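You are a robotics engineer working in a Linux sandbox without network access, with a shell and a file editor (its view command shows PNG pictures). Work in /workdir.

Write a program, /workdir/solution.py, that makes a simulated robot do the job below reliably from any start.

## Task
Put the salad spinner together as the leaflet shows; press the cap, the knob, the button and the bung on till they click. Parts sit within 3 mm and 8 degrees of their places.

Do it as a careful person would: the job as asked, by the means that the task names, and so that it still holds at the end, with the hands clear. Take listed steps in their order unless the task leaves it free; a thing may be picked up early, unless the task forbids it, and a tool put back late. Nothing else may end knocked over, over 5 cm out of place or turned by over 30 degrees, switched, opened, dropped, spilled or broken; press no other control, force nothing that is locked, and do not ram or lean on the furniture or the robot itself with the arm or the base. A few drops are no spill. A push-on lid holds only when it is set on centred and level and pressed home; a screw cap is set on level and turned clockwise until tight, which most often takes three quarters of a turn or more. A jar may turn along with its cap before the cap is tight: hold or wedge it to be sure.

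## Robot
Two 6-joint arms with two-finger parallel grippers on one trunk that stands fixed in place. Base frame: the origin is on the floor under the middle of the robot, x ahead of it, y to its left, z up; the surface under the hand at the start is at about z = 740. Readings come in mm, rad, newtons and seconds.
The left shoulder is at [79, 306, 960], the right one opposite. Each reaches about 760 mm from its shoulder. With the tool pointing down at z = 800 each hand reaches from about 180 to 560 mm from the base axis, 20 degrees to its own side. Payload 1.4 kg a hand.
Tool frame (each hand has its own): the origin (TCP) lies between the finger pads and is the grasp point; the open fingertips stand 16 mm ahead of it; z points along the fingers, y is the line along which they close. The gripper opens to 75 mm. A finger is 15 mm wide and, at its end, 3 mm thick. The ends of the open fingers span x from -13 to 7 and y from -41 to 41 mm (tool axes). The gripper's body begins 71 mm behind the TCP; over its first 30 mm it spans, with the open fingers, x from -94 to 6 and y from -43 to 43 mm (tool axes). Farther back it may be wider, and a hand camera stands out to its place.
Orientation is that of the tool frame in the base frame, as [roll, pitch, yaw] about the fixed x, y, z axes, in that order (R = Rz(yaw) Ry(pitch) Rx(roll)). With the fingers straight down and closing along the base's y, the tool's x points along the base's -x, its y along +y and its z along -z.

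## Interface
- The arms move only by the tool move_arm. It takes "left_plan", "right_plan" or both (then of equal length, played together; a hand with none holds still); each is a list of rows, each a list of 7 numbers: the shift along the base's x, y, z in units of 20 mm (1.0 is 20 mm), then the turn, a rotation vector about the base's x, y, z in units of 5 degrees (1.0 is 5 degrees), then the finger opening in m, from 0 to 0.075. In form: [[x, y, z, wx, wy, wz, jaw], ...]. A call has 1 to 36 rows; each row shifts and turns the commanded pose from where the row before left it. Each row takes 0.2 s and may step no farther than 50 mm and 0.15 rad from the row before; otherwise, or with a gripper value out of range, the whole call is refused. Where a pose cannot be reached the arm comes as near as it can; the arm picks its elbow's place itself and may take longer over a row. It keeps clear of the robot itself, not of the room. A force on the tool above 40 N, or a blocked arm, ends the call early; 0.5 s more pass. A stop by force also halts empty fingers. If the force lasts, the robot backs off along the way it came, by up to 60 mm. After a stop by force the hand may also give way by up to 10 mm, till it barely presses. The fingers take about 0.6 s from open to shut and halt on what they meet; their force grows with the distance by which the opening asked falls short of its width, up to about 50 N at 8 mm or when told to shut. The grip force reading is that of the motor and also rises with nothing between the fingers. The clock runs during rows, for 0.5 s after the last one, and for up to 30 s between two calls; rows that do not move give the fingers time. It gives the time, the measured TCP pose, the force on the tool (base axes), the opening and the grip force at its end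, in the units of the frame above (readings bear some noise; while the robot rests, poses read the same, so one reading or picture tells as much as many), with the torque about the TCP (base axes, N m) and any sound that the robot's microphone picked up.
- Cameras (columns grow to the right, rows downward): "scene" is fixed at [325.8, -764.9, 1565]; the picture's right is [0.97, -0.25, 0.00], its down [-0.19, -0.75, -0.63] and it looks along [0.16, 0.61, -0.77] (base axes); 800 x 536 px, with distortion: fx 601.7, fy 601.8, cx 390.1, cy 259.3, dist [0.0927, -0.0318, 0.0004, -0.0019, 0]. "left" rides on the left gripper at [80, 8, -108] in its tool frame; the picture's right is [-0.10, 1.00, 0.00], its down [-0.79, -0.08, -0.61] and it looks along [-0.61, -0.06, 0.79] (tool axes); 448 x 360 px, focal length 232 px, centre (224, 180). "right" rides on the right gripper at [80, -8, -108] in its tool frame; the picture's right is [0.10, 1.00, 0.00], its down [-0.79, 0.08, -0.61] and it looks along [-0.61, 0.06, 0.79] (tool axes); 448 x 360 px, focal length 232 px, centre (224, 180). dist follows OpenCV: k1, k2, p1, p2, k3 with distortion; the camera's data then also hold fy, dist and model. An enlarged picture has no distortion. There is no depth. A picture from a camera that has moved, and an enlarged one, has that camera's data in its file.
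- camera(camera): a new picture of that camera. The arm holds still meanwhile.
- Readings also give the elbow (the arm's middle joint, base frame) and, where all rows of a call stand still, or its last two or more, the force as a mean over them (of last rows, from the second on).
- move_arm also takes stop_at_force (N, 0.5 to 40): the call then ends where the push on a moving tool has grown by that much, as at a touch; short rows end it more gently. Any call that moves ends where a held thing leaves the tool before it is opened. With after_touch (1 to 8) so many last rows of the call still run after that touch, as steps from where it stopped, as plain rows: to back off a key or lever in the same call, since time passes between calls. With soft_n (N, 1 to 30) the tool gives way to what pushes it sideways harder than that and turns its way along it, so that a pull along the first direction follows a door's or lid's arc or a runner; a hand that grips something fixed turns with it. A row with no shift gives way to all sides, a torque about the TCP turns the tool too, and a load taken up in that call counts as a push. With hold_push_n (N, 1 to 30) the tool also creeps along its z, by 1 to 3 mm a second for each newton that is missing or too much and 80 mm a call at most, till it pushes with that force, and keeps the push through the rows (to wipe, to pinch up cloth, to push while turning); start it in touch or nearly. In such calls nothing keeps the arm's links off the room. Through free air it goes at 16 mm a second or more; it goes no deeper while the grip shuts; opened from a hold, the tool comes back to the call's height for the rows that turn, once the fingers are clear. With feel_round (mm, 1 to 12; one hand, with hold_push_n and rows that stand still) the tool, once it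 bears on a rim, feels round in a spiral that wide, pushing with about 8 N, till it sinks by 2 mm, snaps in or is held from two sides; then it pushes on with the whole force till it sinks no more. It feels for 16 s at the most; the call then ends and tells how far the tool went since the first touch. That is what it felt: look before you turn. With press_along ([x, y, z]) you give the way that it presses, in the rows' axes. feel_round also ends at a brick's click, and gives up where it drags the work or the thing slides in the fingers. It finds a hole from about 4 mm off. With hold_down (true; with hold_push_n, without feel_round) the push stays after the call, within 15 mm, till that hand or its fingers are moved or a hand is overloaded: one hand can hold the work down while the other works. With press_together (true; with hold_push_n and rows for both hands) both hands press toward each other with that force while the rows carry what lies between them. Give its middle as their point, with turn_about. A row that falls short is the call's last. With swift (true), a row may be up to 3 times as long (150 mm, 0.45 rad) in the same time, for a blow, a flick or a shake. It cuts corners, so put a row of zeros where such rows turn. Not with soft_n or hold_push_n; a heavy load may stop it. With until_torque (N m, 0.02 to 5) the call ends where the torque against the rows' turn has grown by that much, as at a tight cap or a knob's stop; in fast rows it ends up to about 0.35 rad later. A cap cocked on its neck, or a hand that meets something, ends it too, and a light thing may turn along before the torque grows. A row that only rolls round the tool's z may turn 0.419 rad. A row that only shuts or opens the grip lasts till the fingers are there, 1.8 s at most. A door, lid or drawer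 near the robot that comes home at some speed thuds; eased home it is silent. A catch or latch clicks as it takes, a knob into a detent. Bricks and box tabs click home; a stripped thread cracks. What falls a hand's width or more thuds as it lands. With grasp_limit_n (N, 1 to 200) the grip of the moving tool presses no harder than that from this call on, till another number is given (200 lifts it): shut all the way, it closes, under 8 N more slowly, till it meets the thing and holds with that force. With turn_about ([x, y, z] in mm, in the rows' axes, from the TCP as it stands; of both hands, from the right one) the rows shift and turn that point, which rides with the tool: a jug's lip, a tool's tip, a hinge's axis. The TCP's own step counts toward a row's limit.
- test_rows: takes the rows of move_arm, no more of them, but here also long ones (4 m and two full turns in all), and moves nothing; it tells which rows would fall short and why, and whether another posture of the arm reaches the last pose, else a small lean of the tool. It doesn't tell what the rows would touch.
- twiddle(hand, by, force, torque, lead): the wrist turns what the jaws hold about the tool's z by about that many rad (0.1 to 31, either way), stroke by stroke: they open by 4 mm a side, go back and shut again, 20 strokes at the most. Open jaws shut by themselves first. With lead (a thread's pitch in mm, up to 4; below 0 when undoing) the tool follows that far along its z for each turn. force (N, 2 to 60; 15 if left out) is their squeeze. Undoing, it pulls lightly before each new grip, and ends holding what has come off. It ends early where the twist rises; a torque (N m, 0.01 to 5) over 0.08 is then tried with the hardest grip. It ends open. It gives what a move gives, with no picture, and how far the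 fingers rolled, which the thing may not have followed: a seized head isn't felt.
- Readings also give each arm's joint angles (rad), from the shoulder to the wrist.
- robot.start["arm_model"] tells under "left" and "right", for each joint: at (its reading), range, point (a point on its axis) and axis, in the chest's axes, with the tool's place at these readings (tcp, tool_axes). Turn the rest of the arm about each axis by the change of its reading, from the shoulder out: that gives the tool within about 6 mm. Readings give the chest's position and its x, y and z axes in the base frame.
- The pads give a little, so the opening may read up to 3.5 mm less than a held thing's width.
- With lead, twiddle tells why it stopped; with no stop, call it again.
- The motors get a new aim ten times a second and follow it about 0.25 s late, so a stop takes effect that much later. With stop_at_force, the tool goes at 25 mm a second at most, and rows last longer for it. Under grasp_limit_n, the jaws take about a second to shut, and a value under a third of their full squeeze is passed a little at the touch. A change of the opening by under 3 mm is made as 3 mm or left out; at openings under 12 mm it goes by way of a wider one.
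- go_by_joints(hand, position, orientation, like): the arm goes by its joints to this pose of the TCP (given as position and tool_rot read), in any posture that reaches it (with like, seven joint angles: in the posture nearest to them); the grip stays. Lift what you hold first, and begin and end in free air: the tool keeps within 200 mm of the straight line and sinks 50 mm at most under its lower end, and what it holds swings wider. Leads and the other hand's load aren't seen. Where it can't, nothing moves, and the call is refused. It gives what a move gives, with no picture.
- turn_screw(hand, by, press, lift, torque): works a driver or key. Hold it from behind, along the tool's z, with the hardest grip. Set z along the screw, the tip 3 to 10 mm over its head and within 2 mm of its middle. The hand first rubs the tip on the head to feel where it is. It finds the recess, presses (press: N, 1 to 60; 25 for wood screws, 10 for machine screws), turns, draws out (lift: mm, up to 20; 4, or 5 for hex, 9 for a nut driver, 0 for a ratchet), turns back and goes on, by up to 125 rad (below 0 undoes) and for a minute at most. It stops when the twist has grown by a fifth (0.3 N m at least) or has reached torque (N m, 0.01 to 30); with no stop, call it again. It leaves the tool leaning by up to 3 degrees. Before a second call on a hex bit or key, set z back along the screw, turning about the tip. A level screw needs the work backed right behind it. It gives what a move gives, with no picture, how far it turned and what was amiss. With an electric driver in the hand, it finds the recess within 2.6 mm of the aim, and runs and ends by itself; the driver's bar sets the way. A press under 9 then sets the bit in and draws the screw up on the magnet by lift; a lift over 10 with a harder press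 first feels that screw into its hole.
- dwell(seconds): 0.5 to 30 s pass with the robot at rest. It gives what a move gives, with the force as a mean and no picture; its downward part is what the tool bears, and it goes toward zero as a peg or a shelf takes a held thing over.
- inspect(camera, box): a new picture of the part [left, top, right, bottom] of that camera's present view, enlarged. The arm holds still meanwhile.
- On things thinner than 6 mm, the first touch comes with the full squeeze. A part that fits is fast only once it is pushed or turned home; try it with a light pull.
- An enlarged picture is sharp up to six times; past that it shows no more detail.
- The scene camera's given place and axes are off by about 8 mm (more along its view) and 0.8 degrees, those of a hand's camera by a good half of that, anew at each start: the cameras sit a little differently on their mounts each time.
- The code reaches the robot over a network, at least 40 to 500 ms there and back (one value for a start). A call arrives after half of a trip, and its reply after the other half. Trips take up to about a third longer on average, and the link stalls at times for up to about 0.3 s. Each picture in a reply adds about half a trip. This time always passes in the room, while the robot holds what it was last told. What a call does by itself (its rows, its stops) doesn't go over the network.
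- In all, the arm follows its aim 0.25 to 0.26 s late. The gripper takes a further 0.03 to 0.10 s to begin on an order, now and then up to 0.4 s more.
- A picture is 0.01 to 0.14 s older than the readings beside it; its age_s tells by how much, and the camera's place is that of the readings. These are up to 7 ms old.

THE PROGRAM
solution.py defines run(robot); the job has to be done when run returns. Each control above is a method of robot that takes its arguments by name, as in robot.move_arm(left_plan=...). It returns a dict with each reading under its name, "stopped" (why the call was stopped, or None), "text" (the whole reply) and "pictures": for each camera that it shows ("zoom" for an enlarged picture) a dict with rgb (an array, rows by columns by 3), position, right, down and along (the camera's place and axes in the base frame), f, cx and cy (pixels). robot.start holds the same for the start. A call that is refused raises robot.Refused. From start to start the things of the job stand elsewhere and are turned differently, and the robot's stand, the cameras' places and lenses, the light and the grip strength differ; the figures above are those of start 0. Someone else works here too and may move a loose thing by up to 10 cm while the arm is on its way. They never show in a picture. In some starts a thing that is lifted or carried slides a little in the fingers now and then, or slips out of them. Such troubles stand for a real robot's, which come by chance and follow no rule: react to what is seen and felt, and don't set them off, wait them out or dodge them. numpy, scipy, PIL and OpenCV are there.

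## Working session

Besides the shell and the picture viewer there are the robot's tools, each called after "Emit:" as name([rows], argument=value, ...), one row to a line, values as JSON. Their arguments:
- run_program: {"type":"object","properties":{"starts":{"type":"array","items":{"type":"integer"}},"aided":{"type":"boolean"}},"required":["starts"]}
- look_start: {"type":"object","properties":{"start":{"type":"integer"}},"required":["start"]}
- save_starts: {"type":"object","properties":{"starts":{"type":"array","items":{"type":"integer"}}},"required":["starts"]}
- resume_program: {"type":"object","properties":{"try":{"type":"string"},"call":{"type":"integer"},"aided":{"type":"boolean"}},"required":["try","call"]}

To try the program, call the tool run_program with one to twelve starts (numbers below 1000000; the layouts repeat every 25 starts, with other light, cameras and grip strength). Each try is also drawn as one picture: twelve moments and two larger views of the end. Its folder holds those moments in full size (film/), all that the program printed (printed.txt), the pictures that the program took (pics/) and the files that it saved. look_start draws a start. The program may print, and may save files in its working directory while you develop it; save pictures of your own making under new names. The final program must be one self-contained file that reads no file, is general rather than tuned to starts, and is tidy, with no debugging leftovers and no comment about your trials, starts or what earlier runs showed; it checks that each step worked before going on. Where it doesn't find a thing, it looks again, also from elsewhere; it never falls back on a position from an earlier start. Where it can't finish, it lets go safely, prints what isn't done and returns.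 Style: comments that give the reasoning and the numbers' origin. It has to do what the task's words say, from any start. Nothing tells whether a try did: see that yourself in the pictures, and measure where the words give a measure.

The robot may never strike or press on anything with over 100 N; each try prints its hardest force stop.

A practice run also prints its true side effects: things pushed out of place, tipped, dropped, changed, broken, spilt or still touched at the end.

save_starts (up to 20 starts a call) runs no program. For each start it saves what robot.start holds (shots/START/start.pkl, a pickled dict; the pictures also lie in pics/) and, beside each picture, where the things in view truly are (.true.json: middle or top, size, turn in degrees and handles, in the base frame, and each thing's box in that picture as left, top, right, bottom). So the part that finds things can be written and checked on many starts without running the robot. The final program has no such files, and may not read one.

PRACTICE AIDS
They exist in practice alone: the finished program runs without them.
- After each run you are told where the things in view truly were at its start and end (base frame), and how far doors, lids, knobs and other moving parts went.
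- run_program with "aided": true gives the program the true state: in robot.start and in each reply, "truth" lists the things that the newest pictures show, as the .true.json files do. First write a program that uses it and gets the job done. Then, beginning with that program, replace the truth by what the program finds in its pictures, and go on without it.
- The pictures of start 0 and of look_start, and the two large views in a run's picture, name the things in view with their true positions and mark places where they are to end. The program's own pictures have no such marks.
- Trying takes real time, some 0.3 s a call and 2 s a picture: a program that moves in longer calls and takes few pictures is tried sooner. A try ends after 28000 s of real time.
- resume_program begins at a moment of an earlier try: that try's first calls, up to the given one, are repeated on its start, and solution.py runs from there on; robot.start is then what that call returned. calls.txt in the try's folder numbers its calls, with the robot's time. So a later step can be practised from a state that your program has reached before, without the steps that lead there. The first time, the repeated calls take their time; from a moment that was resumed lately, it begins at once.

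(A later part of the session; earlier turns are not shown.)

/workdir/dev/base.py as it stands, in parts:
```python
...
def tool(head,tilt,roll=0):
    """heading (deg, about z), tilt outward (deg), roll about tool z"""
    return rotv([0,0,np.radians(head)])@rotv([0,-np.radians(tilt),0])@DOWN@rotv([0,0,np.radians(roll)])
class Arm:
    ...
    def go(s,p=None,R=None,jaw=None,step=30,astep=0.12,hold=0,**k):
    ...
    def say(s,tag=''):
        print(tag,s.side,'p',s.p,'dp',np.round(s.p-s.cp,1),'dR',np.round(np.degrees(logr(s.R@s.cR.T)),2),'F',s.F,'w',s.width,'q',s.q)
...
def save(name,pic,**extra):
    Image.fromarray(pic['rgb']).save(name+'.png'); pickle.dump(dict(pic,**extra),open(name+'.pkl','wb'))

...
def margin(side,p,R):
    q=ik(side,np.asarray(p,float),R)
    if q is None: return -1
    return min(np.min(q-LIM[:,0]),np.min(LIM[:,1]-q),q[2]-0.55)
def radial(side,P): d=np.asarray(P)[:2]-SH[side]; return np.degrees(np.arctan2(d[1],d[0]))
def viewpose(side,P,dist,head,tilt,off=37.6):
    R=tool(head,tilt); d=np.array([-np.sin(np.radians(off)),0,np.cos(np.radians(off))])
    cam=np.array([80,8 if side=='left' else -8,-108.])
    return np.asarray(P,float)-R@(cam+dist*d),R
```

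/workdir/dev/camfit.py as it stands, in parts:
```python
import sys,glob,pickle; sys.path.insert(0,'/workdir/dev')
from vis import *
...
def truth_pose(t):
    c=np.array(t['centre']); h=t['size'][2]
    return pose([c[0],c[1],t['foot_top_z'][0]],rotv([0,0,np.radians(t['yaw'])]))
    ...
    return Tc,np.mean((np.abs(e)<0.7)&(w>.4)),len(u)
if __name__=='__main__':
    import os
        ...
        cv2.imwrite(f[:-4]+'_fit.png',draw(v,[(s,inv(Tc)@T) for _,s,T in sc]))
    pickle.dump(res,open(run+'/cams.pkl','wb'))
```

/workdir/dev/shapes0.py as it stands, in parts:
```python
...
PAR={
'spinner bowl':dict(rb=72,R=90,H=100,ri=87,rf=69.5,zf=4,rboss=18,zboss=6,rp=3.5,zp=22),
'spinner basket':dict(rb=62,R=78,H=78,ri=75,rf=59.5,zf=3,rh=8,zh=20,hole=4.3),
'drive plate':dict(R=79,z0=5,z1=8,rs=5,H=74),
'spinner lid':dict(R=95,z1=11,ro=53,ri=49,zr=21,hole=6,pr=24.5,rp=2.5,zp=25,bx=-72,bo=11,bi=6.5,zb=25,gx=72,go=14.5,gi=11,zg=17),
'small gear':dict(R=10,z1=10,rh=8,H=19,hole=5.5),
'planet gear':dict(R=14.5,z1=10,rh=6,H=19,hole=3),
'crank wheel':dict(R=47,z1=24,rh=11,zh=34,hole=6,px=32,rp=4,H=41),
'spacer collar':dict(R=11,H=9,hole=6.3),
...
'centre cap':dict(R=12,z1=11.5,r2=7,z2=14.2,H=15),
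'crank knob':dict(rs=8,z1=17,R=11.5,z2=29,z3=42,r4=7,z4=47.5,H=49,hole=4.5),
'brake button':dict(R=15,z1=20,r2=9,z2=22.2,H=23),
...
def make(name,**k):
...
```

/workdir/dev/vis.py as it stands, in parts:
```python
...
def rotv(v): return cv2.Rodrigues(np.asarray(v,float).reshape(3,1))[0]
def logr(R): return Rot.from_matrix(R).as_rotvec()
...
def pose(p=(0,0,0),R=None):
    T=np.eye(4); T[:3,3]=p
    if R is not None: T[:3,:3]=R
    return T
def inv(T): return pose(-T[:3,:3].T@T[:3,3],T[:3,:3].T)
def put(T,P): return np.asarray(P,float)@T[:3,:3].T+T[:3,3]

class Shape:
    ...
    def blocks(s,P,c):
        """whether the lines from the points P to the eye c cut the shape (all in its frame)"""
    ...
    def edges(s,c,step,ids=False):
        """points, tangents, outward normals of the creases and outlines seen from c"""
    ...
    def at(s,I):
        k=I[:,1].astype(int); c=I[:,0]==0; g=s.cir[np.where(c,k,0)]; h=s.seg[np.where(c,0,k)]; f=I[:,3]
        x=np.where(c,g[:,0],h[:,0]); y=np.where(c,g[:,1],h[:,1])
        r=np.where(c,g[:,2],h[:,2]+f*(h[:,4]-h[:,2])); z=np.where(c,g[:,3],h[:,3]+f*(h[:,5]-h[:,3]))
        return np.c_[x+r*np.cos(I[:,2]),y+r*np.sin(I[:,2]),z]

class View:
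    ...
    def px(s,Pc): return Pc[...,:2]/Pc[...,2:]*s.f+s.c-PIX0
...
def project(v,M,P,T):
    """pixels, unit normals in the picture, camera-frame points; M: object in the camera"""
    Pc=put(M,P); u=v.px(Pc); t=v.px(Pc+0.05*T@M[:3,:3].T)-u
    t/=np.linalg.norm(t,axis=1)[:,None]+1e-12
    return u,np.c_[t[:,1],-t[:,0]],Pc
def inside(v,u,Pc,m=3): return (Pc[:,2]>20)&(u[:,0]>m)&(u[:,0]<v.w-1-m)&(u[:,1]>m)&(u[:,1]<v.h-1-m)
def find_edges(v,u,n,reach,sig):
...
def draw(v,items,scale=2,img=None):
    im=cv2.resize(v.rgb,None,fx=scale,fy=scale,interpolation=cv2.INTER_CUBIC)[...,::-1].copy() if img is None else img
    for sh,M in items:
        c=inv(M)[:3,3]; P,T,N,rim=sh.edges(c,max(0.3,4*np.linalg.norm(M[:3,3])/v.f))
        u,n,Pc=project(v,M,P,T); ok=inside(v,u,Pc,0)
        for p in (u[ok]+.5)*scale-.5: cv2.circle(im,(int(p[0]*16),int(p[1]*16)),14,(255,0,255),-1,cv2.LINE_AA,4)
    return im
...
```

View /workdir/tmp/m.png

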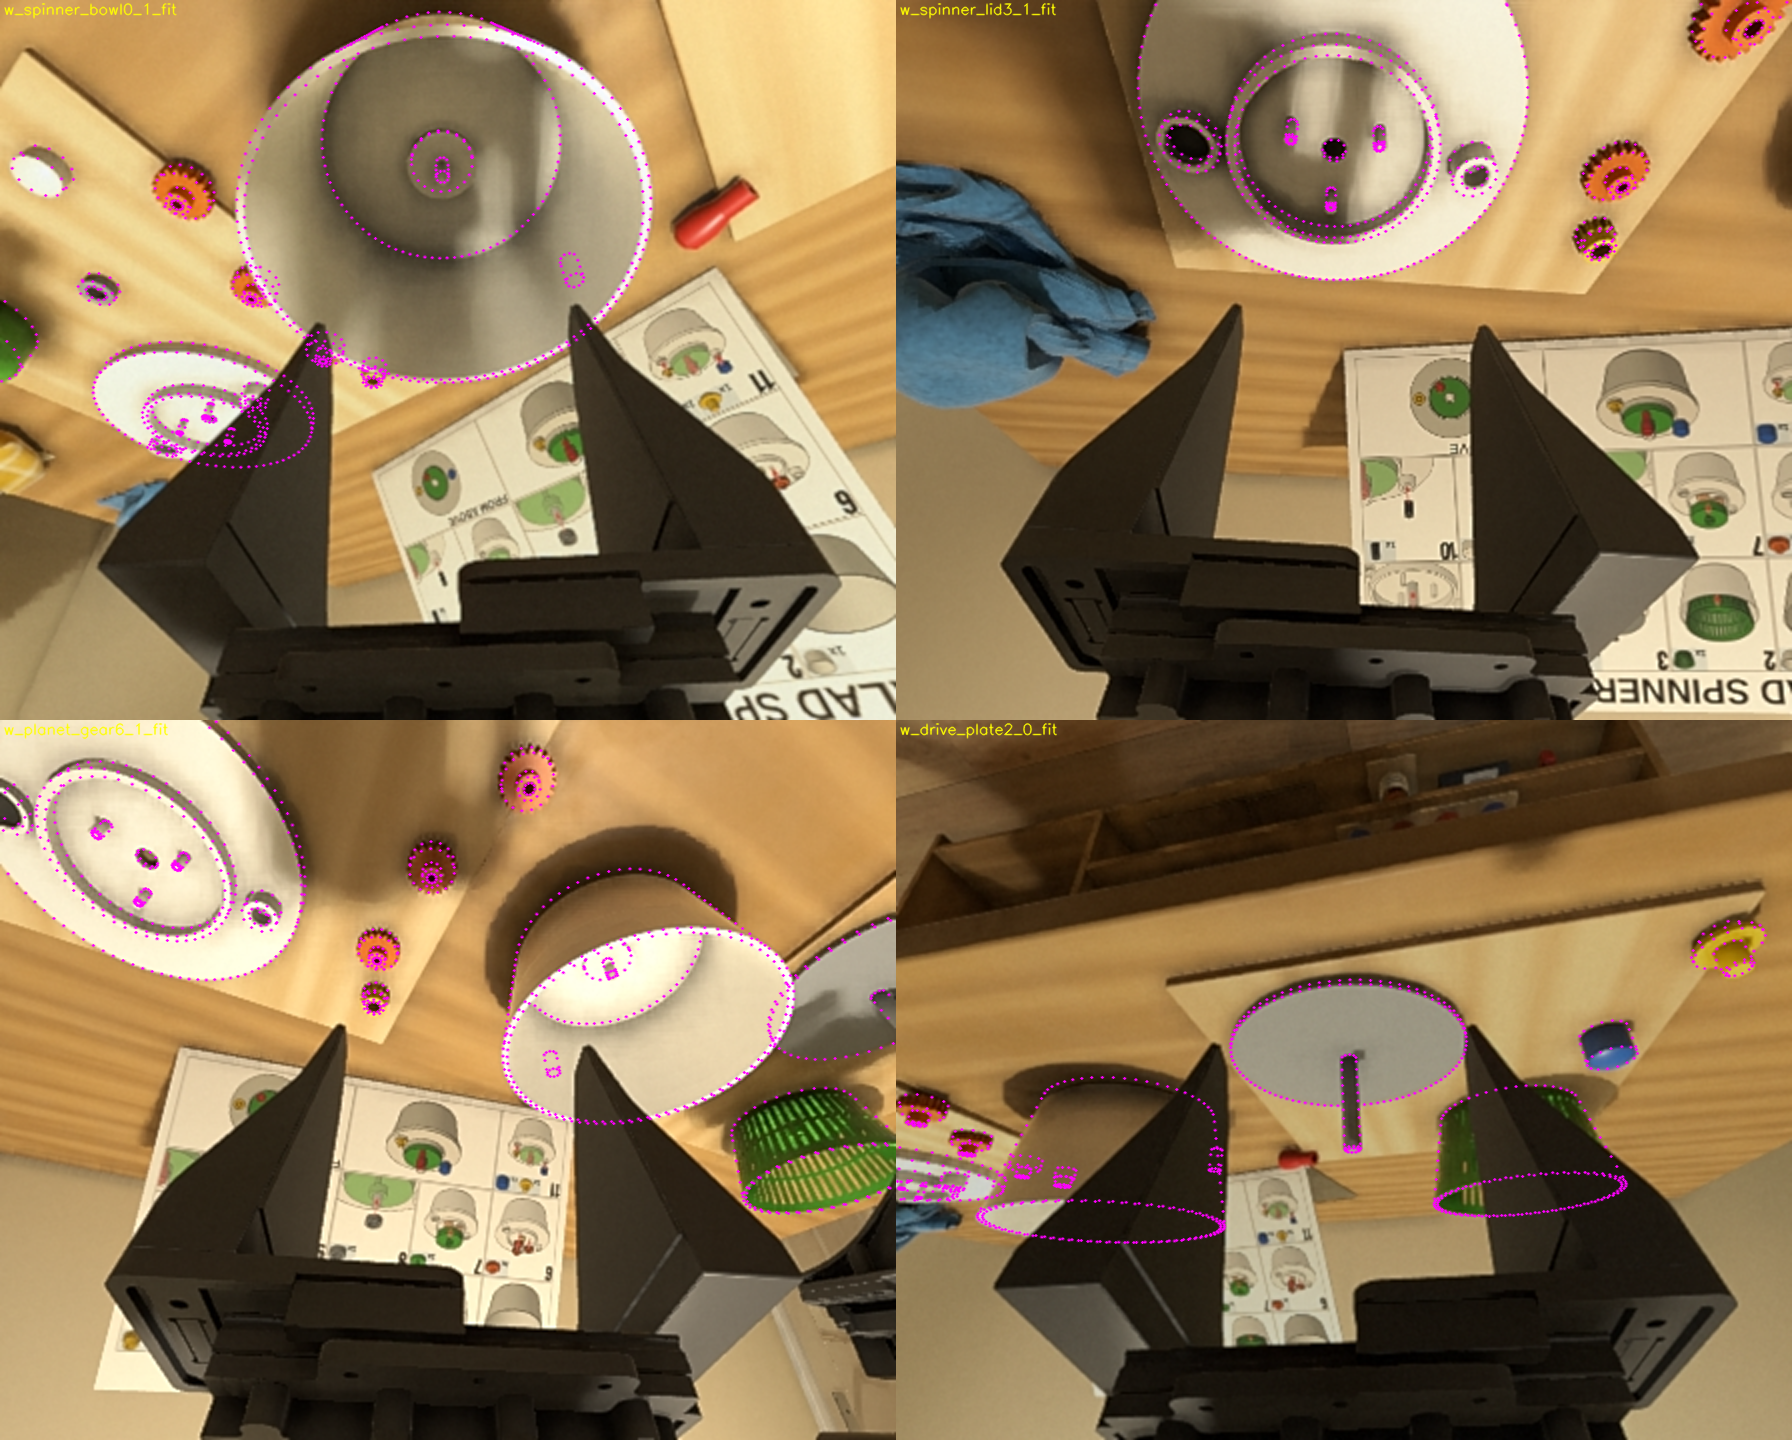

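```bash
cd /workdir && cat > solution.py <<'EOF'
import sys; sys.path.insert(0,'/workdir/dev')
from base import *
def run(robot):
    A={'left':Arm(robot,'left'),'right':Arm(robot,'right')}
    T=robot.start['truth']; rng=np.random.default_rng(int(abs(robot.start['left_position'][0])*10))
    big=[np.array(t['centre']) for t in T if t['name'] in('spinner bowl','spinner lid','spinner basket','drive plate')]
    n=0
    def shot(a,tag='w'):
        nonlocal n
        r=robot.camera(camera=a.side); n+=1
        save(f'{tag}_{n:03d}{a.side}',r['pictures'][a.side],p=a.p,R=a.R,q=a.q,truth=T,width=a.width,side=a.side,cp=a.cp,cR=a.cR,F=a.F)
    for side,a in A.items():
        s=1 if side=='left' else -1
        o=A['right' if s>0 else 'left']; o.go([230,-s*480,980],tool(-s*35,10))
        for w in (75,40,10):
            a.go(jaw=w,hold=3); shot(a,'f')
            save(f'fz_{side}{w}',robot.inspect(camera=side,box=[140,110,308,245])['pictures']['zoom'],p=a.p,R=a.R,width=a.width)
        a.go(jaw=75)
        k=0
        while k<22:
            P=big[rng.integers(len(big))]+rng.normal(0,30,3)*[1,1,0]
            if s*(P[1]-big[0][1])<-60: continue
            p,R=viewpose(side,P,rng.uniform(220,340),radial(side,P)+rng.uniform(-70,70),rng.uniform(-10,45),rng.uniform(15,40))
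            cam=p+R@[80,0,-108]
            if p[2]<875 or cam[2]<880 or p[0]>600 or cam[0]<200 or s*p[1]<-120: continue
            w=logr(R@a.cR.T)
            if min(margin(side,a.cp+(p-a.cp)*f,rotv(w*f)@a.cR) for f in np.linspace(.1,1,10))<0.05: continue
            t=robot.test_rows(**{side+'_plan':[list((p-a.cp)/20)+list(np.degrees(w)/5)+[0.075]]})['text']
            if 'short' in t: print(p,t); continue
            r=a.go(p,R,hold=3); a.say(); shot(a); k+=1
            if 'short' in r['text']: print(r['text'])
            if k%4==0:
                for d in([0,4,0],[0,-4,0],[0,0,4],[0,0,-4],[4,0,0],[-4,0,0]):
                    a.go(a.cp+d,hold=1); shot(a)
        print(t)
        a.go([330,s*330,950],tool(0,10))
    a=A['left']; a.go([330,330,950],tool(0,10)); r=a.go([150,330,830],tool(0,30)); print(r['text']); print(list(r))
    r=a.go([330,330,950],tool(0,10)); a.say()
EOF
cat > dev/ba.py <<'EOF'
import sys,glob,pickle,os; sys.path.insert(0,'/workdir/dev')
from vis import *
import shapes0,camfit
from camfit import truth_pose
np.set_printoptions(precision=2,suppress=True,linewidth=170)
def fingermask(v,d):
    g=cv2.GaussianBlur(v.rgb,(0,0),1).astype(float); mx=g.max(2); 
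    # rough wedge model in the tool frame
    m=np.zeros((v.h,v.w),np.uint8); M=inv(v.T)@pose(d['p'],d['R']); w=d['width']/2
    for s in(1,-1):
        pts=np.array([[x,s*(w+y),z] for x,y,z in[(7,0,16),(-9,0,16),(7,3,16),(-9,3,16),(7,0,-62),(7,24,-62),(-80,0,-62),(-80,24,-62)]])
        cv2.fillConvexPoly(m,cv2.convexHull(v.px(put(M,pts)).astype(np.int32)),1)
    pts=np.array([[x,y,z] for x in(7,-90) for y in(-70,70) for z in(-58,-90)])
    cv2.fillConvexPoly(m,cv2.convexHull(v.px(put(M,pts)).astype(np.int32)),1)
    k=int(12*v.f/232)|1
    return cv2.dilate(m,np.ones((k,k),np.uint8))>0
if __name__=='__main__':
    run='runs/006_start1'; cams=pickle.load(open(run+'/cams.pkl','rb'))
    files=sorted(cams); C=[cams[f] for f in files]; views=[]
    st=pickle.load(open(files[0],'rb')); things={}
    for i,f in enumerate(files):
        d=pickle.load(open(f,'rb')); z=pickle.load(open(f.replace('/w_','/z_'),'rb'))
        for t in d['truth']:
            if t['name'] in shapes0.PAR and not t['tilt']: things[(t['name'],t['centre'][0])]=t
        for x in(d,z): v=View(x); v.mask=fingermask(v,x); views.append((i,v))
    obj=[[t['name'],truth_pose(t)] for t in things.values()]
    for o in obj:
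        if o[0]=='crank wheel': print('wheel',o[1])
    fixed={('spinner bowl','R'),('spinner bowl','H'),('spinner lid','R'),('spinner basket','R'),('drive plate','R')}
    keys=[(n,k) for n in shapes0.PAR for k in shapes0.PAR[n] if (n,k) not in fixed and n!='crank knob']
    p0={k:shapes0.PAR[k[0]][k[1]] for k in keys}
    nc=6*len(C); no=3*len(obj); N=nc+no+len(keys)
    for it,(reach,sig) in enumerate([(2.,1.)]*3+[(1.2,1.)]*3+[(.7,.8)]*3):
        S={n:shapes0.make(n) for n in shapes0.PAR}
        D={k:shapes0.make(k[0],**{k[1]:shapes0.PAR[k[0]][k[1]]+1e-3}) for k in keys}
        H=np.zeros((N,N)); b=np.zeros(N); tot=0
        for ci,v in views:
            for oi,(nm,T) in enumerate(obj):
                M=inv(C[ci])@T; dist=np.linalg.norm(M[:3,3]); mm=dist/v.f
                if M[2,3]<30 or dist>450: continue
                P,Tn,Nn,rim,I=S[nm].edges(inv(M)[:3,3],4*mm,True)
                u,n,Pc=project(v,M,P,Tn); ok=inside(v,u,Pc,6)
                if 'gear' in nm: ok&=np.hypot(P[:,0],P[:,1])<shapes0.PAR[nm]['R']-1
                if not ok.any(): continue
                ok[ok]=~v.mask[u[ok,1].astype(int),u[ok,0].astype(int)]
                for j,(n2,T2) in enumerate(obj):
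                    if j!=oi and ok.any(): ok[ok]=~S[n2].blocks(put(inv(T2)@T,P[ok]),put(inv(T2),C[ci][:3,3]))
                if ok.sum()<5: continue
                u,n,Pc,P,I=u[ok],n[ok],Pc[ok],P[ok],I[ok]
                r=int(np.clip(reach/mm,2,14)); d,w=find_edges(v,u,n,r,sig)
                w=w/(1+(d/(r/3))**2)*(1 if v.f>300 else .3)
                g=np.c_[n,-(n*Pc[:,:2]).sum(1)/Pc[:,2]]*v.f/Pc[:,2:]; go=g@M[:3,:3]
                J=[g,np.cross(Pc,g),go[:,:2],np.cross(P,go)[:,2:]]; idx=list(range(6*ci,6*ci+6))+list(range(nc+3*oi,nc+3*oi+3))
                for ki,k in enumerate(keys):
                    if k[0]==nm and len(D[k].cir)==len(S[nm].cir): J.append(((D[k].at(I)-S[nm].at(I))*go).sum(1)[:,None]/1e-3); idx.append(nc+no+ki)
                J=np.hstack(J); H[np.ix_(idx,idx)]+=J.T@(J*w[:,None]); b[idx]+=J.T@(w*d); tot+=w.sum()
        H+=np.diag([1e-2,1e-2,1e-2,100,100,100]*len(C)+[3,3,100]*len(obj)+[1.]*len(keys))
        for oi,((nm,T),t) in enumerate(zip(obj,things.values())):
            e=T[:3,:3].T@(truth_pose(t)[:3,3]-T[:3,3]); b[nc+3*oi:nc+3*oi+2]+=30*e[:2]; H[nc+3*oi,nc+3*oi]+=30; H[nc+3*oi+1,nc+3*oi+1]+=30
        x=np.linalg.solve(H,b); sd=np.sqrt(np.diag(np.linalg.inv(H)))
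        for ci in range(len(C)): C[ci]=C[ci]@inv(pose(x[6*ci:6*ci+3],rotv(x[6*ci+3:6*ci+6])))
        for oi in range(len(obj)): y=x[nc+3*oi:nc+3*oi+3]; obj[oi][1]=obj[oi][1]@pose([y[0],y[1],0],rotv([0,0,y[2]]))
        for ki,k in enumerate(keys): shapes0.PAR[k[0]][k[1]]+=x[nc+no+ki]
        print(it,tot,np.abs(x[nc+no:]).max())
    for n in shapes0.PAR: print(n,{k:round(float(v),2) for k,v in shapes0.PAR[n].items()},'?',[k[1] for ki,k in enumerate(keys) if k[0]==n and sd[nc+no+ki]>.2])
    for ci,v in views:
        if v.f>300: cv2.imwrite(files[ci].replace('/w_','/b_')[:-4]+'.png',draw(v,[(S[n],inv(C[ci])@T) for n,T in obj]))
EOF
time python3 dev/ba.py
```

```text
wheel [[  -0.48   -0.87    0.    386.  ]
 [   0.87   -0.48    0.   -325.  ]
 [   0.      0.      1.    748.  ]
 [   0.      0.      0.      1.  ]]
0 5980.341237892685 1.763219779736838
1 7228.979809187293 1.1933786888136988
2 7700.749916993071 0.6674045157914225
3 7225.560186493339 0.35736006080915356
4 7437.156804206198 0.4929549310081426
5 7581.368352767594 0.3909245107741548
6 7472.232938351336 0.31277377361089176
7 7577.18296053771 0.24782196948670554
8 7604.436571531873 0.2050011064654646
spinner bowl {'rb': 70.47, 'R': 90.0, 'H': 100.0, 'ri': 86.78, 'rf': 68.85, 'zf': 8.35, 'rboss': 18.78, 'zboss': 4.33, 'rp': 3.33, 'zp': 22.41} ? ['zf', 'zboss', 'zp']
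spinner basket {'rb': 62.08, 'R': 78.0, 'H': 77.73, 'ri': 75.93, 'rf': 60.75, 'zf': 4.19, 'rh': 9.03, 'zh': 19.84, 'hole': 4.32} ? ['H', 'zf', 'zh']
drive plate {'R': 79.0, 'z0': 5.62, 'z1': 8.46, 'rs': 5.82, 'H': 74.53} ? ['H']
spinner lid {'R': 95.0, 'z1': 10.88, 'ro': 52.89, 'ri': 47.97, 'zr': 22.19, 'hole': 6.12, 'pr': 25.48, 'rp': 2.82, 'zp': 26.7, 'bx': -72.9, 'bo': 10.83, 'bi': 6.03, 'zb': 24.54, 'gx': 72.97, 'go': 14.54, 'gi': 10.72, 'zg': 18.28} ? ['zg']
small gear {'R': 10.0, 'z1': 9.87, 'rh': 9.02, 'H': 18.82, 'hole': 6.41} ? ['R', 'z1', 'rh']
planet gear {'R': 14.5, 'z1': 9.94, 'rh': 6.98, 'H': 18.92, 'hole': 3.4} ? ['R']
crank wheel {'R': 46.89, 'z1': 24.86, 'rh': 11.94, 'zh': 33.07, 'hole': 6.67, 'px': 33.17, 'rp': 3.58, 'H': 41.18} ? ['H']
spacer collar {'R': 10.97, 'H': 8.94, 'hole': 6.48} ? []
brake plunger {'R': 5.64, 'H': 21.58} ? ['R', 'H']
centre cap {'R': 12.06, 'z1': 12.23, 'r2': 7.02, 'z2': 14.23, 'H': 15.0} ? ['r2', 'z2', 'H']
crank knob {'rs': 8.0, 'z1': 17.0, 'R': 11.5, 'z2': 29.0, 'z3': 42.0, 'r4': 7.0, 'z4': 47.5, 'H': 49.0, 'hole': 4.5} ? []
brake button {'R': 14.89, 'z1': 19.86, 'r2': 8.66, 'z2': 21.28, 'H': 23.0} ? ['r2', 'z2', 'H']
bung {'r0': 8.75, 'r1': 12.9, 'z0': 6.0, 'R': 14.39, 'z1': 8.97, 'rs': 6.27, 'z2': 22.65, 'H': 23.18} ? ['r0', 'r1']
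real	0m10.996s
user	0m11.501s
sys	0m0.556s
```

Emit:
run_program(starts=[26,5,30], aided=true)

```text
start 26: the program ran to its end; ended at 342 s after 279 calls; force stops 0; side effects: none; picture: runs/007_start26/film.png
truly, at the start (base frame, mm): spinner bowl middle [508.0, 40.0, 790.0], turned -90.0 degrees; spinner basket middle [586.0, 380.0, 787.0], turned -90.0 degrees; drive plate middle [430.0, 256.0, 785.0], turned -90.0 degrees; spinner lid middle [570.0, -283.0, 761.0], turned -90.0 degrees; small gear middle [617.0, -115.0, 757.0], turned 20.0 degrees; planet gear middle [573.0, -128.0, 757.0], turned -90.0 degrees; planet gear middle [498.0, -118.0, 757.0], turned -8.0 degrees; planet gear middle [428.0, -91.0, 757.0], turned 43.0 degrees; crank wheel middle [386.0, -325.0, 768.0], turned 119.0 degrees; spacer collar middle [433.0, -208.0, 752.0], turned -90.0 degrees; brake plunger middle [623.0, 69.0, 751.0], turned 112.0 degrees; centre cap middle [373.0, -142.0, 755.0], turned -52.0 degrees; crank knob middle [638.0, 160.0, 754.0], turned -140.0 degrees; brake button middle [453.0, 428.0, 759.0], turned -90.0 degrees; bung middle [367.0, 460.0, 759.0], turned -176.0 degrees; gear board middle [508.0, -238.0, 744.0], turned -90.0 degrees
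truly, at the end (base frame, mm): spinner bowl middle [508.0, 40.0, 790.0], turned -90.0 degrees; spinner basket middle [586.0, 380.0, 787.0], turned -90.0 degrees; drive plate middle [430.0, 256.0, 785.0], turned -90.0 degrees; spinner lid middle [570.0, -283.0, 761.0], turned -90.0 degrees; small gear middle [617.0, -115.0, 757.0], turned 20.0 degrees; planet gear middle [573.0, -128.0, 757.0], turned -90.0 degrees; planet gear middle [498.0, -118.0, 757.0], turned -8.0 degrees; planet gear middle [428.0, -91.0, 757.0], turned 43.0 degrees; crank wheel middle [386.0, -325.0, 768.0], turned 119.0 degrees; spacer collar middle [433.0, -208.0, 752.0], turned -90.0 degrees; brake plunger middle [623.0, 69.0, 751.0], turned 112.0 degrees; centre cap middle [373.0, -142.0, 755.0], turned -52.0 degrees; crank knob middle [638.0, 160.0, 754.0], turned -140.0 degrees; brake button middle [453.0, 428.0, 759.0], turned -90.0 degrees; bung middle [367.0, 460.0, 759.0], turned -176.0 degrees; basket board middle [508.0, 318.0, 744.0], turned -90.0 degrees
0.16 -0.46 -0.23] F [ 1.9 -0.9  1.1] w 74.7 q [ 0.002  0.997  0.674  1.415  1.459 -1.168]
 right p [460.8   4.9 906.6] dp [-3.3  1.8 -3.3] dR [ 0.62 -0.39  0.79] F [-1.5 -0.7  1. ] w 74.7 q [ 0.648  0.909  0.792  1.159  1.541 -0.089]
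 right p [346.9 114.  894.8] dp [-4.2  1.6 -1.9] dR [0.31 0.53 0.68] F [-0.6 -2.7  0.1] w 74.7 q [1.131 0.984 0.777 1.353 2.337 1.529]
 right p [ 477.3 -361.7  917.3] dp [-2.2 -3.6 -2.1] dR [-0.31 -0.53 -0.53] F [-3.2  1.6 -1. ] w 74.7 q [-0.141  0.55   1.351  1.075  1.384 -0.881]
 right p [ 531.5 -227.   878.2] dp [-5.2  0.4 -1.4] dR [0.03 0.64 0.96] F [-2.1 -0.9 -0.1] w 74.7 q [0.211 0.536 1.604 0.49  1.847 0.443]
 right p [ 466.  -304.4  875.4] dp [ 0.9 -2.7 -2.5] dR [-0.13 -0.58 -0.42] F [ 2.2  0.  -1.1] w 74.7 q [-0.005  0.374  1.812  0.55   1.6    0.065]
 right p [ 419.8 -260.8  873.7] dp [-3.4 -1.  -4.4] dR [-0.36  0.86  0.95] F [ 1.7  0.4 -0.5] w 74.7 q [0.141 0.038 2.351 0.054 1.672 0.11 ]
every row is in reach
time: 339.4
left_position: [246.8, 330.0, 893.9]
left_tool_rot: [-3.14, 0.309, -3.131]
left_contact_force: [1.4, 0.0, 1.1]
left_ft_torque: [0.01, 0.04, 0.04]
left_width: 75.0
left_finger_force: 0.0
left_joint angles: [-0.168, -0.408, 0.0, 2.484, 0.761, 1.522, -0.15]
left_elbow: [-24.0, 286.0, 1201.9]
left hand out of reach, approached as far as the arm can: row 4 (row 4: the arm would meet the robot's body; short by 9.0 mm and 0.017 rad)
right_position: [328.4, -329.9, 946.4]
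right_tool_rot: [-3.136, 0.18, 3.14]
right_contact_force: [0.1, -0.2, -1.6]
right_ft_torque: [-0.03, -0.05, -0.05]
right_width: 74.7
right_finger_force: 0.0
right_joint angles: [-0.101, 0.0, 0.0, 1.943, 1.019, 1.559, -0.099]
right_elbow: [80.0, -302.1, 1224.1]
left joints allow a turn about the tool's z of: [2.094, 0.0]
chest position: [-0.0, -0.1, 960.0]
chest axes: [[1.0, 0.0, 0.0], [0.0, 1.0, 0.0], [0.0, 0.0, 1.0]]
['stopped', 'text', 'time', 'left_position', 'left_tool_rot', 'left_contact_force', 'left_ft_torque', 'left_width', 'left_finger_force', 'left_joint angles', 'left_elbow', 'left hand out of reach, approached as far as the arm can', 'right_position', 'right_tool_rot', 'right_contact_force', 'right_ft_torque', 'right_width', 'right_finger_force', 'right_joint angles', 'right_elbow', "left joints allow a turn about the tool's z of", 'chest position', 'chest axes', 'truth', 'pictures']
 left p [ 424.7  331.8 1003.1] dp [94.7  1.8 53.1] dR [-0.06  6.28 -0.56] F [-3.6  0.1 -1.9] w 75.0 q [-0.08   0.508  1.084  1.487  1.564 -0.089]

start 5: the program ran to its end; ended at 274 s after 279 calls; force stops 0; side effects: none; picture: runs/007_start5/film.png
truly, at the start (base frame, mm): spinner bowl middle [508.0, 40.0, 790.0], turned -90.0 degrees; spinner basket middle [586.0, 380.0, 787.0], turned -90.0 degrees; drive plate middle [430.0, 256.0, 785.0], turned -90.0 degrees; spinner lid middle [570.0, -283.0, 761.0], turned -90.0 degrees; small gear middle [590.0, -105.0, 757.0], turned 143.0 degrees; planet gear middle [576.0, -156.0, 757.0], turned 9.0 degrees; planet gear middle [473.0, -107.0, 757.0], turned 131.0 degrees; planet gear middle [359.0, -138.0, 757.0], turned -57.0 degrees; crank wheel middle [405.0, -365.0, 768.0], turned -84.0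 degrees; spacer collar middle [433.0, -208.0, 752.0], turned -90.0 degrees; brake plunger middle [582.0, 196.0, 759.0], turned 34.0 degrees; centre cap middle [378.0, -198.0, 755.0], turned -90.0 degrees; crank knob middle [641.0, 70.0, 751.0], turned 35.0 degrees; brake button middle [371.0, 479.0, 756.0], turned 125.0 degrees; bung middle [454.0, 429.0, 759.0], turned -147.0 degrees; gear board middle [508.0, -238.0, 744.0], turned -90.0 degrees
truly, at the end (base frame, mm): spinner bowl middle [508.0, 40.0, 790.0], turned -90.0 degrees; spinner basket middle [586.0, 380.0, 787.0], turned -90.0 degrees; drive plate middle [430.0, 256.0, 785.0], turned -90.0 degrees; spinner lid middle [570.0, -283.0, 761.0], turned -90.0 degrees; small gear middle [590.0, -105.0, 757.0], turned 143.0 degrees; planet gear middle [576.0, -156.0, 757.0], turned 9.0 degrees; planet gear middle [473.0, -107.0, 757.0], turned 131.0 degrees; planet gear middle [359.0, -138.0, 757.0], turned -57.0 degrees; crank wheel middle [405.0, -365.0, 768.0], turned -84.0 degrees; spacer collar middle [433.0, -208.0, 752.0], turned -90.0 degrees; brake plunger middle [582.0, 196.0, 759.0], turned 34.0 degrees; centre cap middle [378.0, -198.0, 755.0], turned -90.0 degrees; crank knob middle [641.0, 70.0, 751.0], turned 35.0 degrees; brake button middle [371.0, 479.0, 756.0], turned 125.0 degrees; bung middle [454.0, 429.0, 759.0], turned -147.0 degrees; basket board middle [508.0, 318.0, 744.0], turned -90.0 degrees
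-0.11 -0.71 -0.61] F [-4.9 -2.1 -1.4] w 74.8 q [ 0.503  0.836  0.654  1.414  1.248 -0.953]
 right p [ 471.4 -289.   878.9] dp [0.2 1.5 0.7] dR [0.08 0.1  0.64] F [ 0.1 -0.1  0.8] w 74.8 q [ 0.028  0.611  1.414  0.963  1.56  -0.054]
 right p [460.9 -79.4 930.9] dp [ 0.7 -1.2  0.2] dR [-0.04 -0.71 -0.76] F [-0.9 -0.7  0.2] w 74.8 q [ 0.506  0.702  1.054  1.201  1.389 -0.808]
 right p [439.1  45.3 880.3] dp [-1.8 -0.2 -1.6] dR [-0.43  0.46  0.52] F [-2.  -3.3  0.3] w 74.8 q [0.785 0.675 1.365 0.593 1.82  0.408]
 right p [ 444.4 -210.1  895.7] dp [-0.6  2.5 -2.8] dR [-0.06  0.26  0.27] F [-0.1  0.  -1.3] w 74.8 q [0.281 0.367 1.724 0.773 1.881 0.813]
 right p [367.5 -40.3 932.5] dp [ 0.4 -0.1 -2.2] dR [ 0.03 -0.89 -0.89] F [-2.1 -1.8 -1.5] w 74.8 q [ 0.709  0.565  1.271  1.171  1.573 -0.063]
 right p [377.7 -50.4 887.6] dp [-1.5 -0.7 -4.9] dR [-1.04  0.23  0.02] F [ 2.2  1.9 -0.2] w 74.8 q [ 0.668  0.389  1.728  0.665  1.562 -0.058]
every row is in reach
time: 271.9
left_position: [245.0, 329.4, 895.9]
left_tool_rot: [3.14, 0.315, -3.138]
left_contact_force: [1.4, -0.3, 1.7]
left_ft_torque: [0.03, 0.06, 0.01]
left_width: 75.0
left_finger_force: 0.1
left_joint angles: [-0.164, -0.428, 0.0, 2.487, 0.77, 1.524, -0.152]
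left_elbow: [-28.1, 285.1, 1200.1]
left hand out of reach, approached as far as the arm can: row 4 (row 4: the arm would meet the robot's body; short by 9.0 mm and 0.017 rad)
right_position: [332.3, -326.4, 945.3]
right_tool_rot: [-3.138, 0.18, 3.131]
right_contact_force: [-0.1, 0.7, -0.7]
right_ft_torque: [0.01, -0.03, -0.08]
right_width: 74.8
right_finger_force: 0.1
right_joint angles: [-0.089, 0.014, 0.0, 1.934, 1.014, 1.56, -0.079]
right_elbow: [84.1, -302.0, 1224.1]
left joints allow a turn about the tool's z of: [2.094, 0.0]
chest position: [0.1, 0.1, 960.0]
chest axes: [[1.0, 0.0, 0.0], [0.0, 1.0, 0.0], [0.0, 0.0, 1.0]]
['stopped', 'text', 'time', 'left_position', 'left_tool_rot', 'left_contact_force', 'left_ft_torque', 'left_width', 'left_finger_force', 'left_joint angles', 'left_elbow', 'left hand out of reach, approached as far as the arm can', 'right_position', 'right_tool_rot', 'right_contact_force', 'right_ft_torque', 'right_width', 'right_finger_force', 'right_joint angles', 'right_elbow', "left joints allow a turn about the tool's z of", 'chest position', 'chest axes', 'truth', 'pictures']
 left p [ 416.9  329.7 1004.5] dp [86.9 -0.3 54.5] dR [-0.55  7.83 -0.84] F [-4.1  0.6 -1.5] w 75.0 q [-0.079  0.501  1.093  1.511  1.557 -0.093]

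start 30: the program ran to its end; ended at 274 s after 279 calls; force stops 0; side effects: none; picture: runs/007_start30/film.png
truly, at the start (base frame, mm): spinner bowl middle [508.0, 40.0, 790.0], turned -90.0 degrees; spinner basket middle [586.0, 380.0, 787.0], turned -90.0 degrees; drive plate middle [430.0, 256.0, 785.0], turned -90.0 degrees; spinner lid middle [570.0, -283.0, 761.0], turned -90.0 degrees; small gear middle [590.0, -105.0, 757.0], turned 143.0 degrees; planet gear middle [576.0, -156.0, 757.0], turned 9.0 degrees; planet gear middle [473.0, -107.0, 757.0], turned 131.0 degrees; planet gear middle [359.0, -138.0, 757.0], turned -57.0 degrees; crank wheel middle [405.0, -365.0, 768.0], turned -84.0 degrees; spacer collar middle [433.0, -208.0, 752.0], turned -90.0 degrees; centre cap middle [378.0, -198.0, 755.0], turned -90.0 degrees; crank knob middle [641.0, 70.0, 751.0], turned 35.0 degrees; brake button middle [371.0, 479.0, 756.0], turned 125.0 degrees; bung middle [454.0, 429.0, 759.0], turned -147.0 degrees; gear board middle [508.0, -238.0, 744.0], turned -90.0 degrees; basket board middle [508.0, 318.0, 744.0], turned -90.0 degrees
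truly, at the end (base frame, mm): spinner bowl middle [508.0, 40.0, 790.0], turned -90.0 degrees; spinner basket middle [586.0, 380.0, 787.0], turned -90.0 degrees; drive plate middle [430.0, 256.0, 785.0], turned -90.0 degrees; spinner lid middle [570.0, -283.0, 761.0], turned -90.0 degrees; small gear middle [590.0, -105.0, 757.0], turned 143.0 degrees; planet gear middle [576.0, -156.0, 757.0], turned 9.0 degrees; planet gear middle [473.0, -107.0, 757.0], turned 131.0 degrees; planet gear middle [359.0, -138.0, 757.0], turned -57.0 degrees; crank wheel middle [405.0, -365.0, 768.0], turned -84.0 degrees; spacer collar middle [433.0, -208.0, 752.0], turned -90.0 degrees; brake plunger middle [582.0, 196.0, 759.0], turned 34.0 degrees; centre cap middle [378.0, -198.0, 755.0], turned -90.0 degrees; crank knob middle [641.0, 70.0, 751.0], turned 35.0 degrees; brake button middle [371.0, 479.0, 756.0], turned 125.0 degrees; bung middle [454.0, 429.0, 759.0], turned -147.0 degrees; basket board middle [508.0, 318.0, 744.0], turned -90.0 degrees
-0.72 -0.78] F [-4.6 -1.4 -2.3] w 75.0 q [ 0.503  0.815  0.679  1.41   1.248 -0.949]
 right p [ 468.7 -288.1  878.3] dp [-2.5  2.4  0.1] dR [-0.1   0.09  0.62] F [ 0.1 -0.1  0.6] w 75.0 q [ 0.031  0.599  1.433  0.953  1.564 -0.051]
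 right p [460.1 -78.4 931.5] dp [-0.1 -0.2  0.8] dR [-0.13 -0.63 -0.69] F [1.4 0.9 1.4] w 75.0 q [ 0.51   0.703  1.049  1.206  1.391 -0.808]
 right p [438.3  45.6 881.3] dp [-2.6  0.1 -0.6] dR [-0.55  0.36  0.31] F [-2.3 -2.8 -0.4] w 75.0 q [0.789 0.674 1.361 0.599 1.827 0.415]
 right p [ 447.2 -210.8  896.8] dp [ 2.2  1.8 -1.7] dR [-0.28 -0.08  0.44] F [ 3.3  0.3 -0.3] w 75.0 q [0.281 0.37  1.716 0.773 1.887 0.81 ]
 right p [369.6 -38.7 933.8] dp [ 2.5  1.5 -0.9] dR [ 0.19 -1.05 -0.72] F [-1.7 -1.2  0.2] w 75.0 q [ 0.709  0.572  1.253  1.178  1.573 -0.065]
 right p [378.9 -50.9 890.2] dp [-0.3 -1.2 -2.3] dR [-0.81  0.05 -0.07] F [ 2.5  1.8 -0.3] w 75.0 q [ 0.665  0.386  1.724  0.668  1.559 -0.061]
every row is in reach
time: 272.1
left_position: [243.9, 330.6, 897.9]
left_tool_rot: [3.136, 0.307, -3.14]
left_contact_force: [1.3, -0.6, 0.7]
left_ft_torque: [0.03, 0.01, 0.04]
left_width: 74.8
left_finger_force: 0.1
left_joint angles: [-0.168, -0.424, 0.0, 2.477, 0.785, 1.525, -0.159]
left_elbow: [-28.0, 285.0, 1201.0]
left hand out of reach, approached as far as the arm can: row 4 (row 4: the arm would meet the robot's body; short by 12.0 mm and 0.017 rad)
right_position: [331.3, -329.9, 948.9]
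right_tool_rot: [-3.135, 0.18, 3.131]
right_contact_force: [-0.5, 0.2, -0.8]
right_ft_torque: [0.02, -0.03, -0.06]
right_width: 75.0
right_finger_force: 0.1
right_joint angles: [-0.101, 0.01, 0.0, 1.922, 1.028, 1.562, -0.089]
right_elbow: [83.1, -302.0, 1224.0]
left joints allow a turn about the tool's z of: [2.094, 0.0]
chest position: [-0.1, 0.0, 960.0]
chest axes: [[1.0, 0.0, 0.0], [0.0, 1.0, 0.0], [0.0, 0.0, 1.0]]
['stopped', 'text', 'time', 'left_position', 'left_tool_rot', 'left_contact_force', 'left_ft_torque', 'left_width', 'left_finger_force', 'left_joint angles', 'left_elbow', 'left hand out of reach, approached as far as the arm can', 'right_position', 'right_tool_rot', 'right_contact_force', 'right_ft_torque', 'right_width', 'right_finger_force', 'right_joint angles', 'right_elbow', "left joints allow a turn about the tool's z of", 'chest position', 'chest axes', 'truth', 'pictures']
 left p [ 416.9  329.9 1004.9] dp [86.9 -0.1 54.9] dR [-0.32  7.6  -0.82] F [-4.2  0.6 -2.1] w 74.8 q [-0.077  0.497  1.094  1.51   1.56  -0.091]
```

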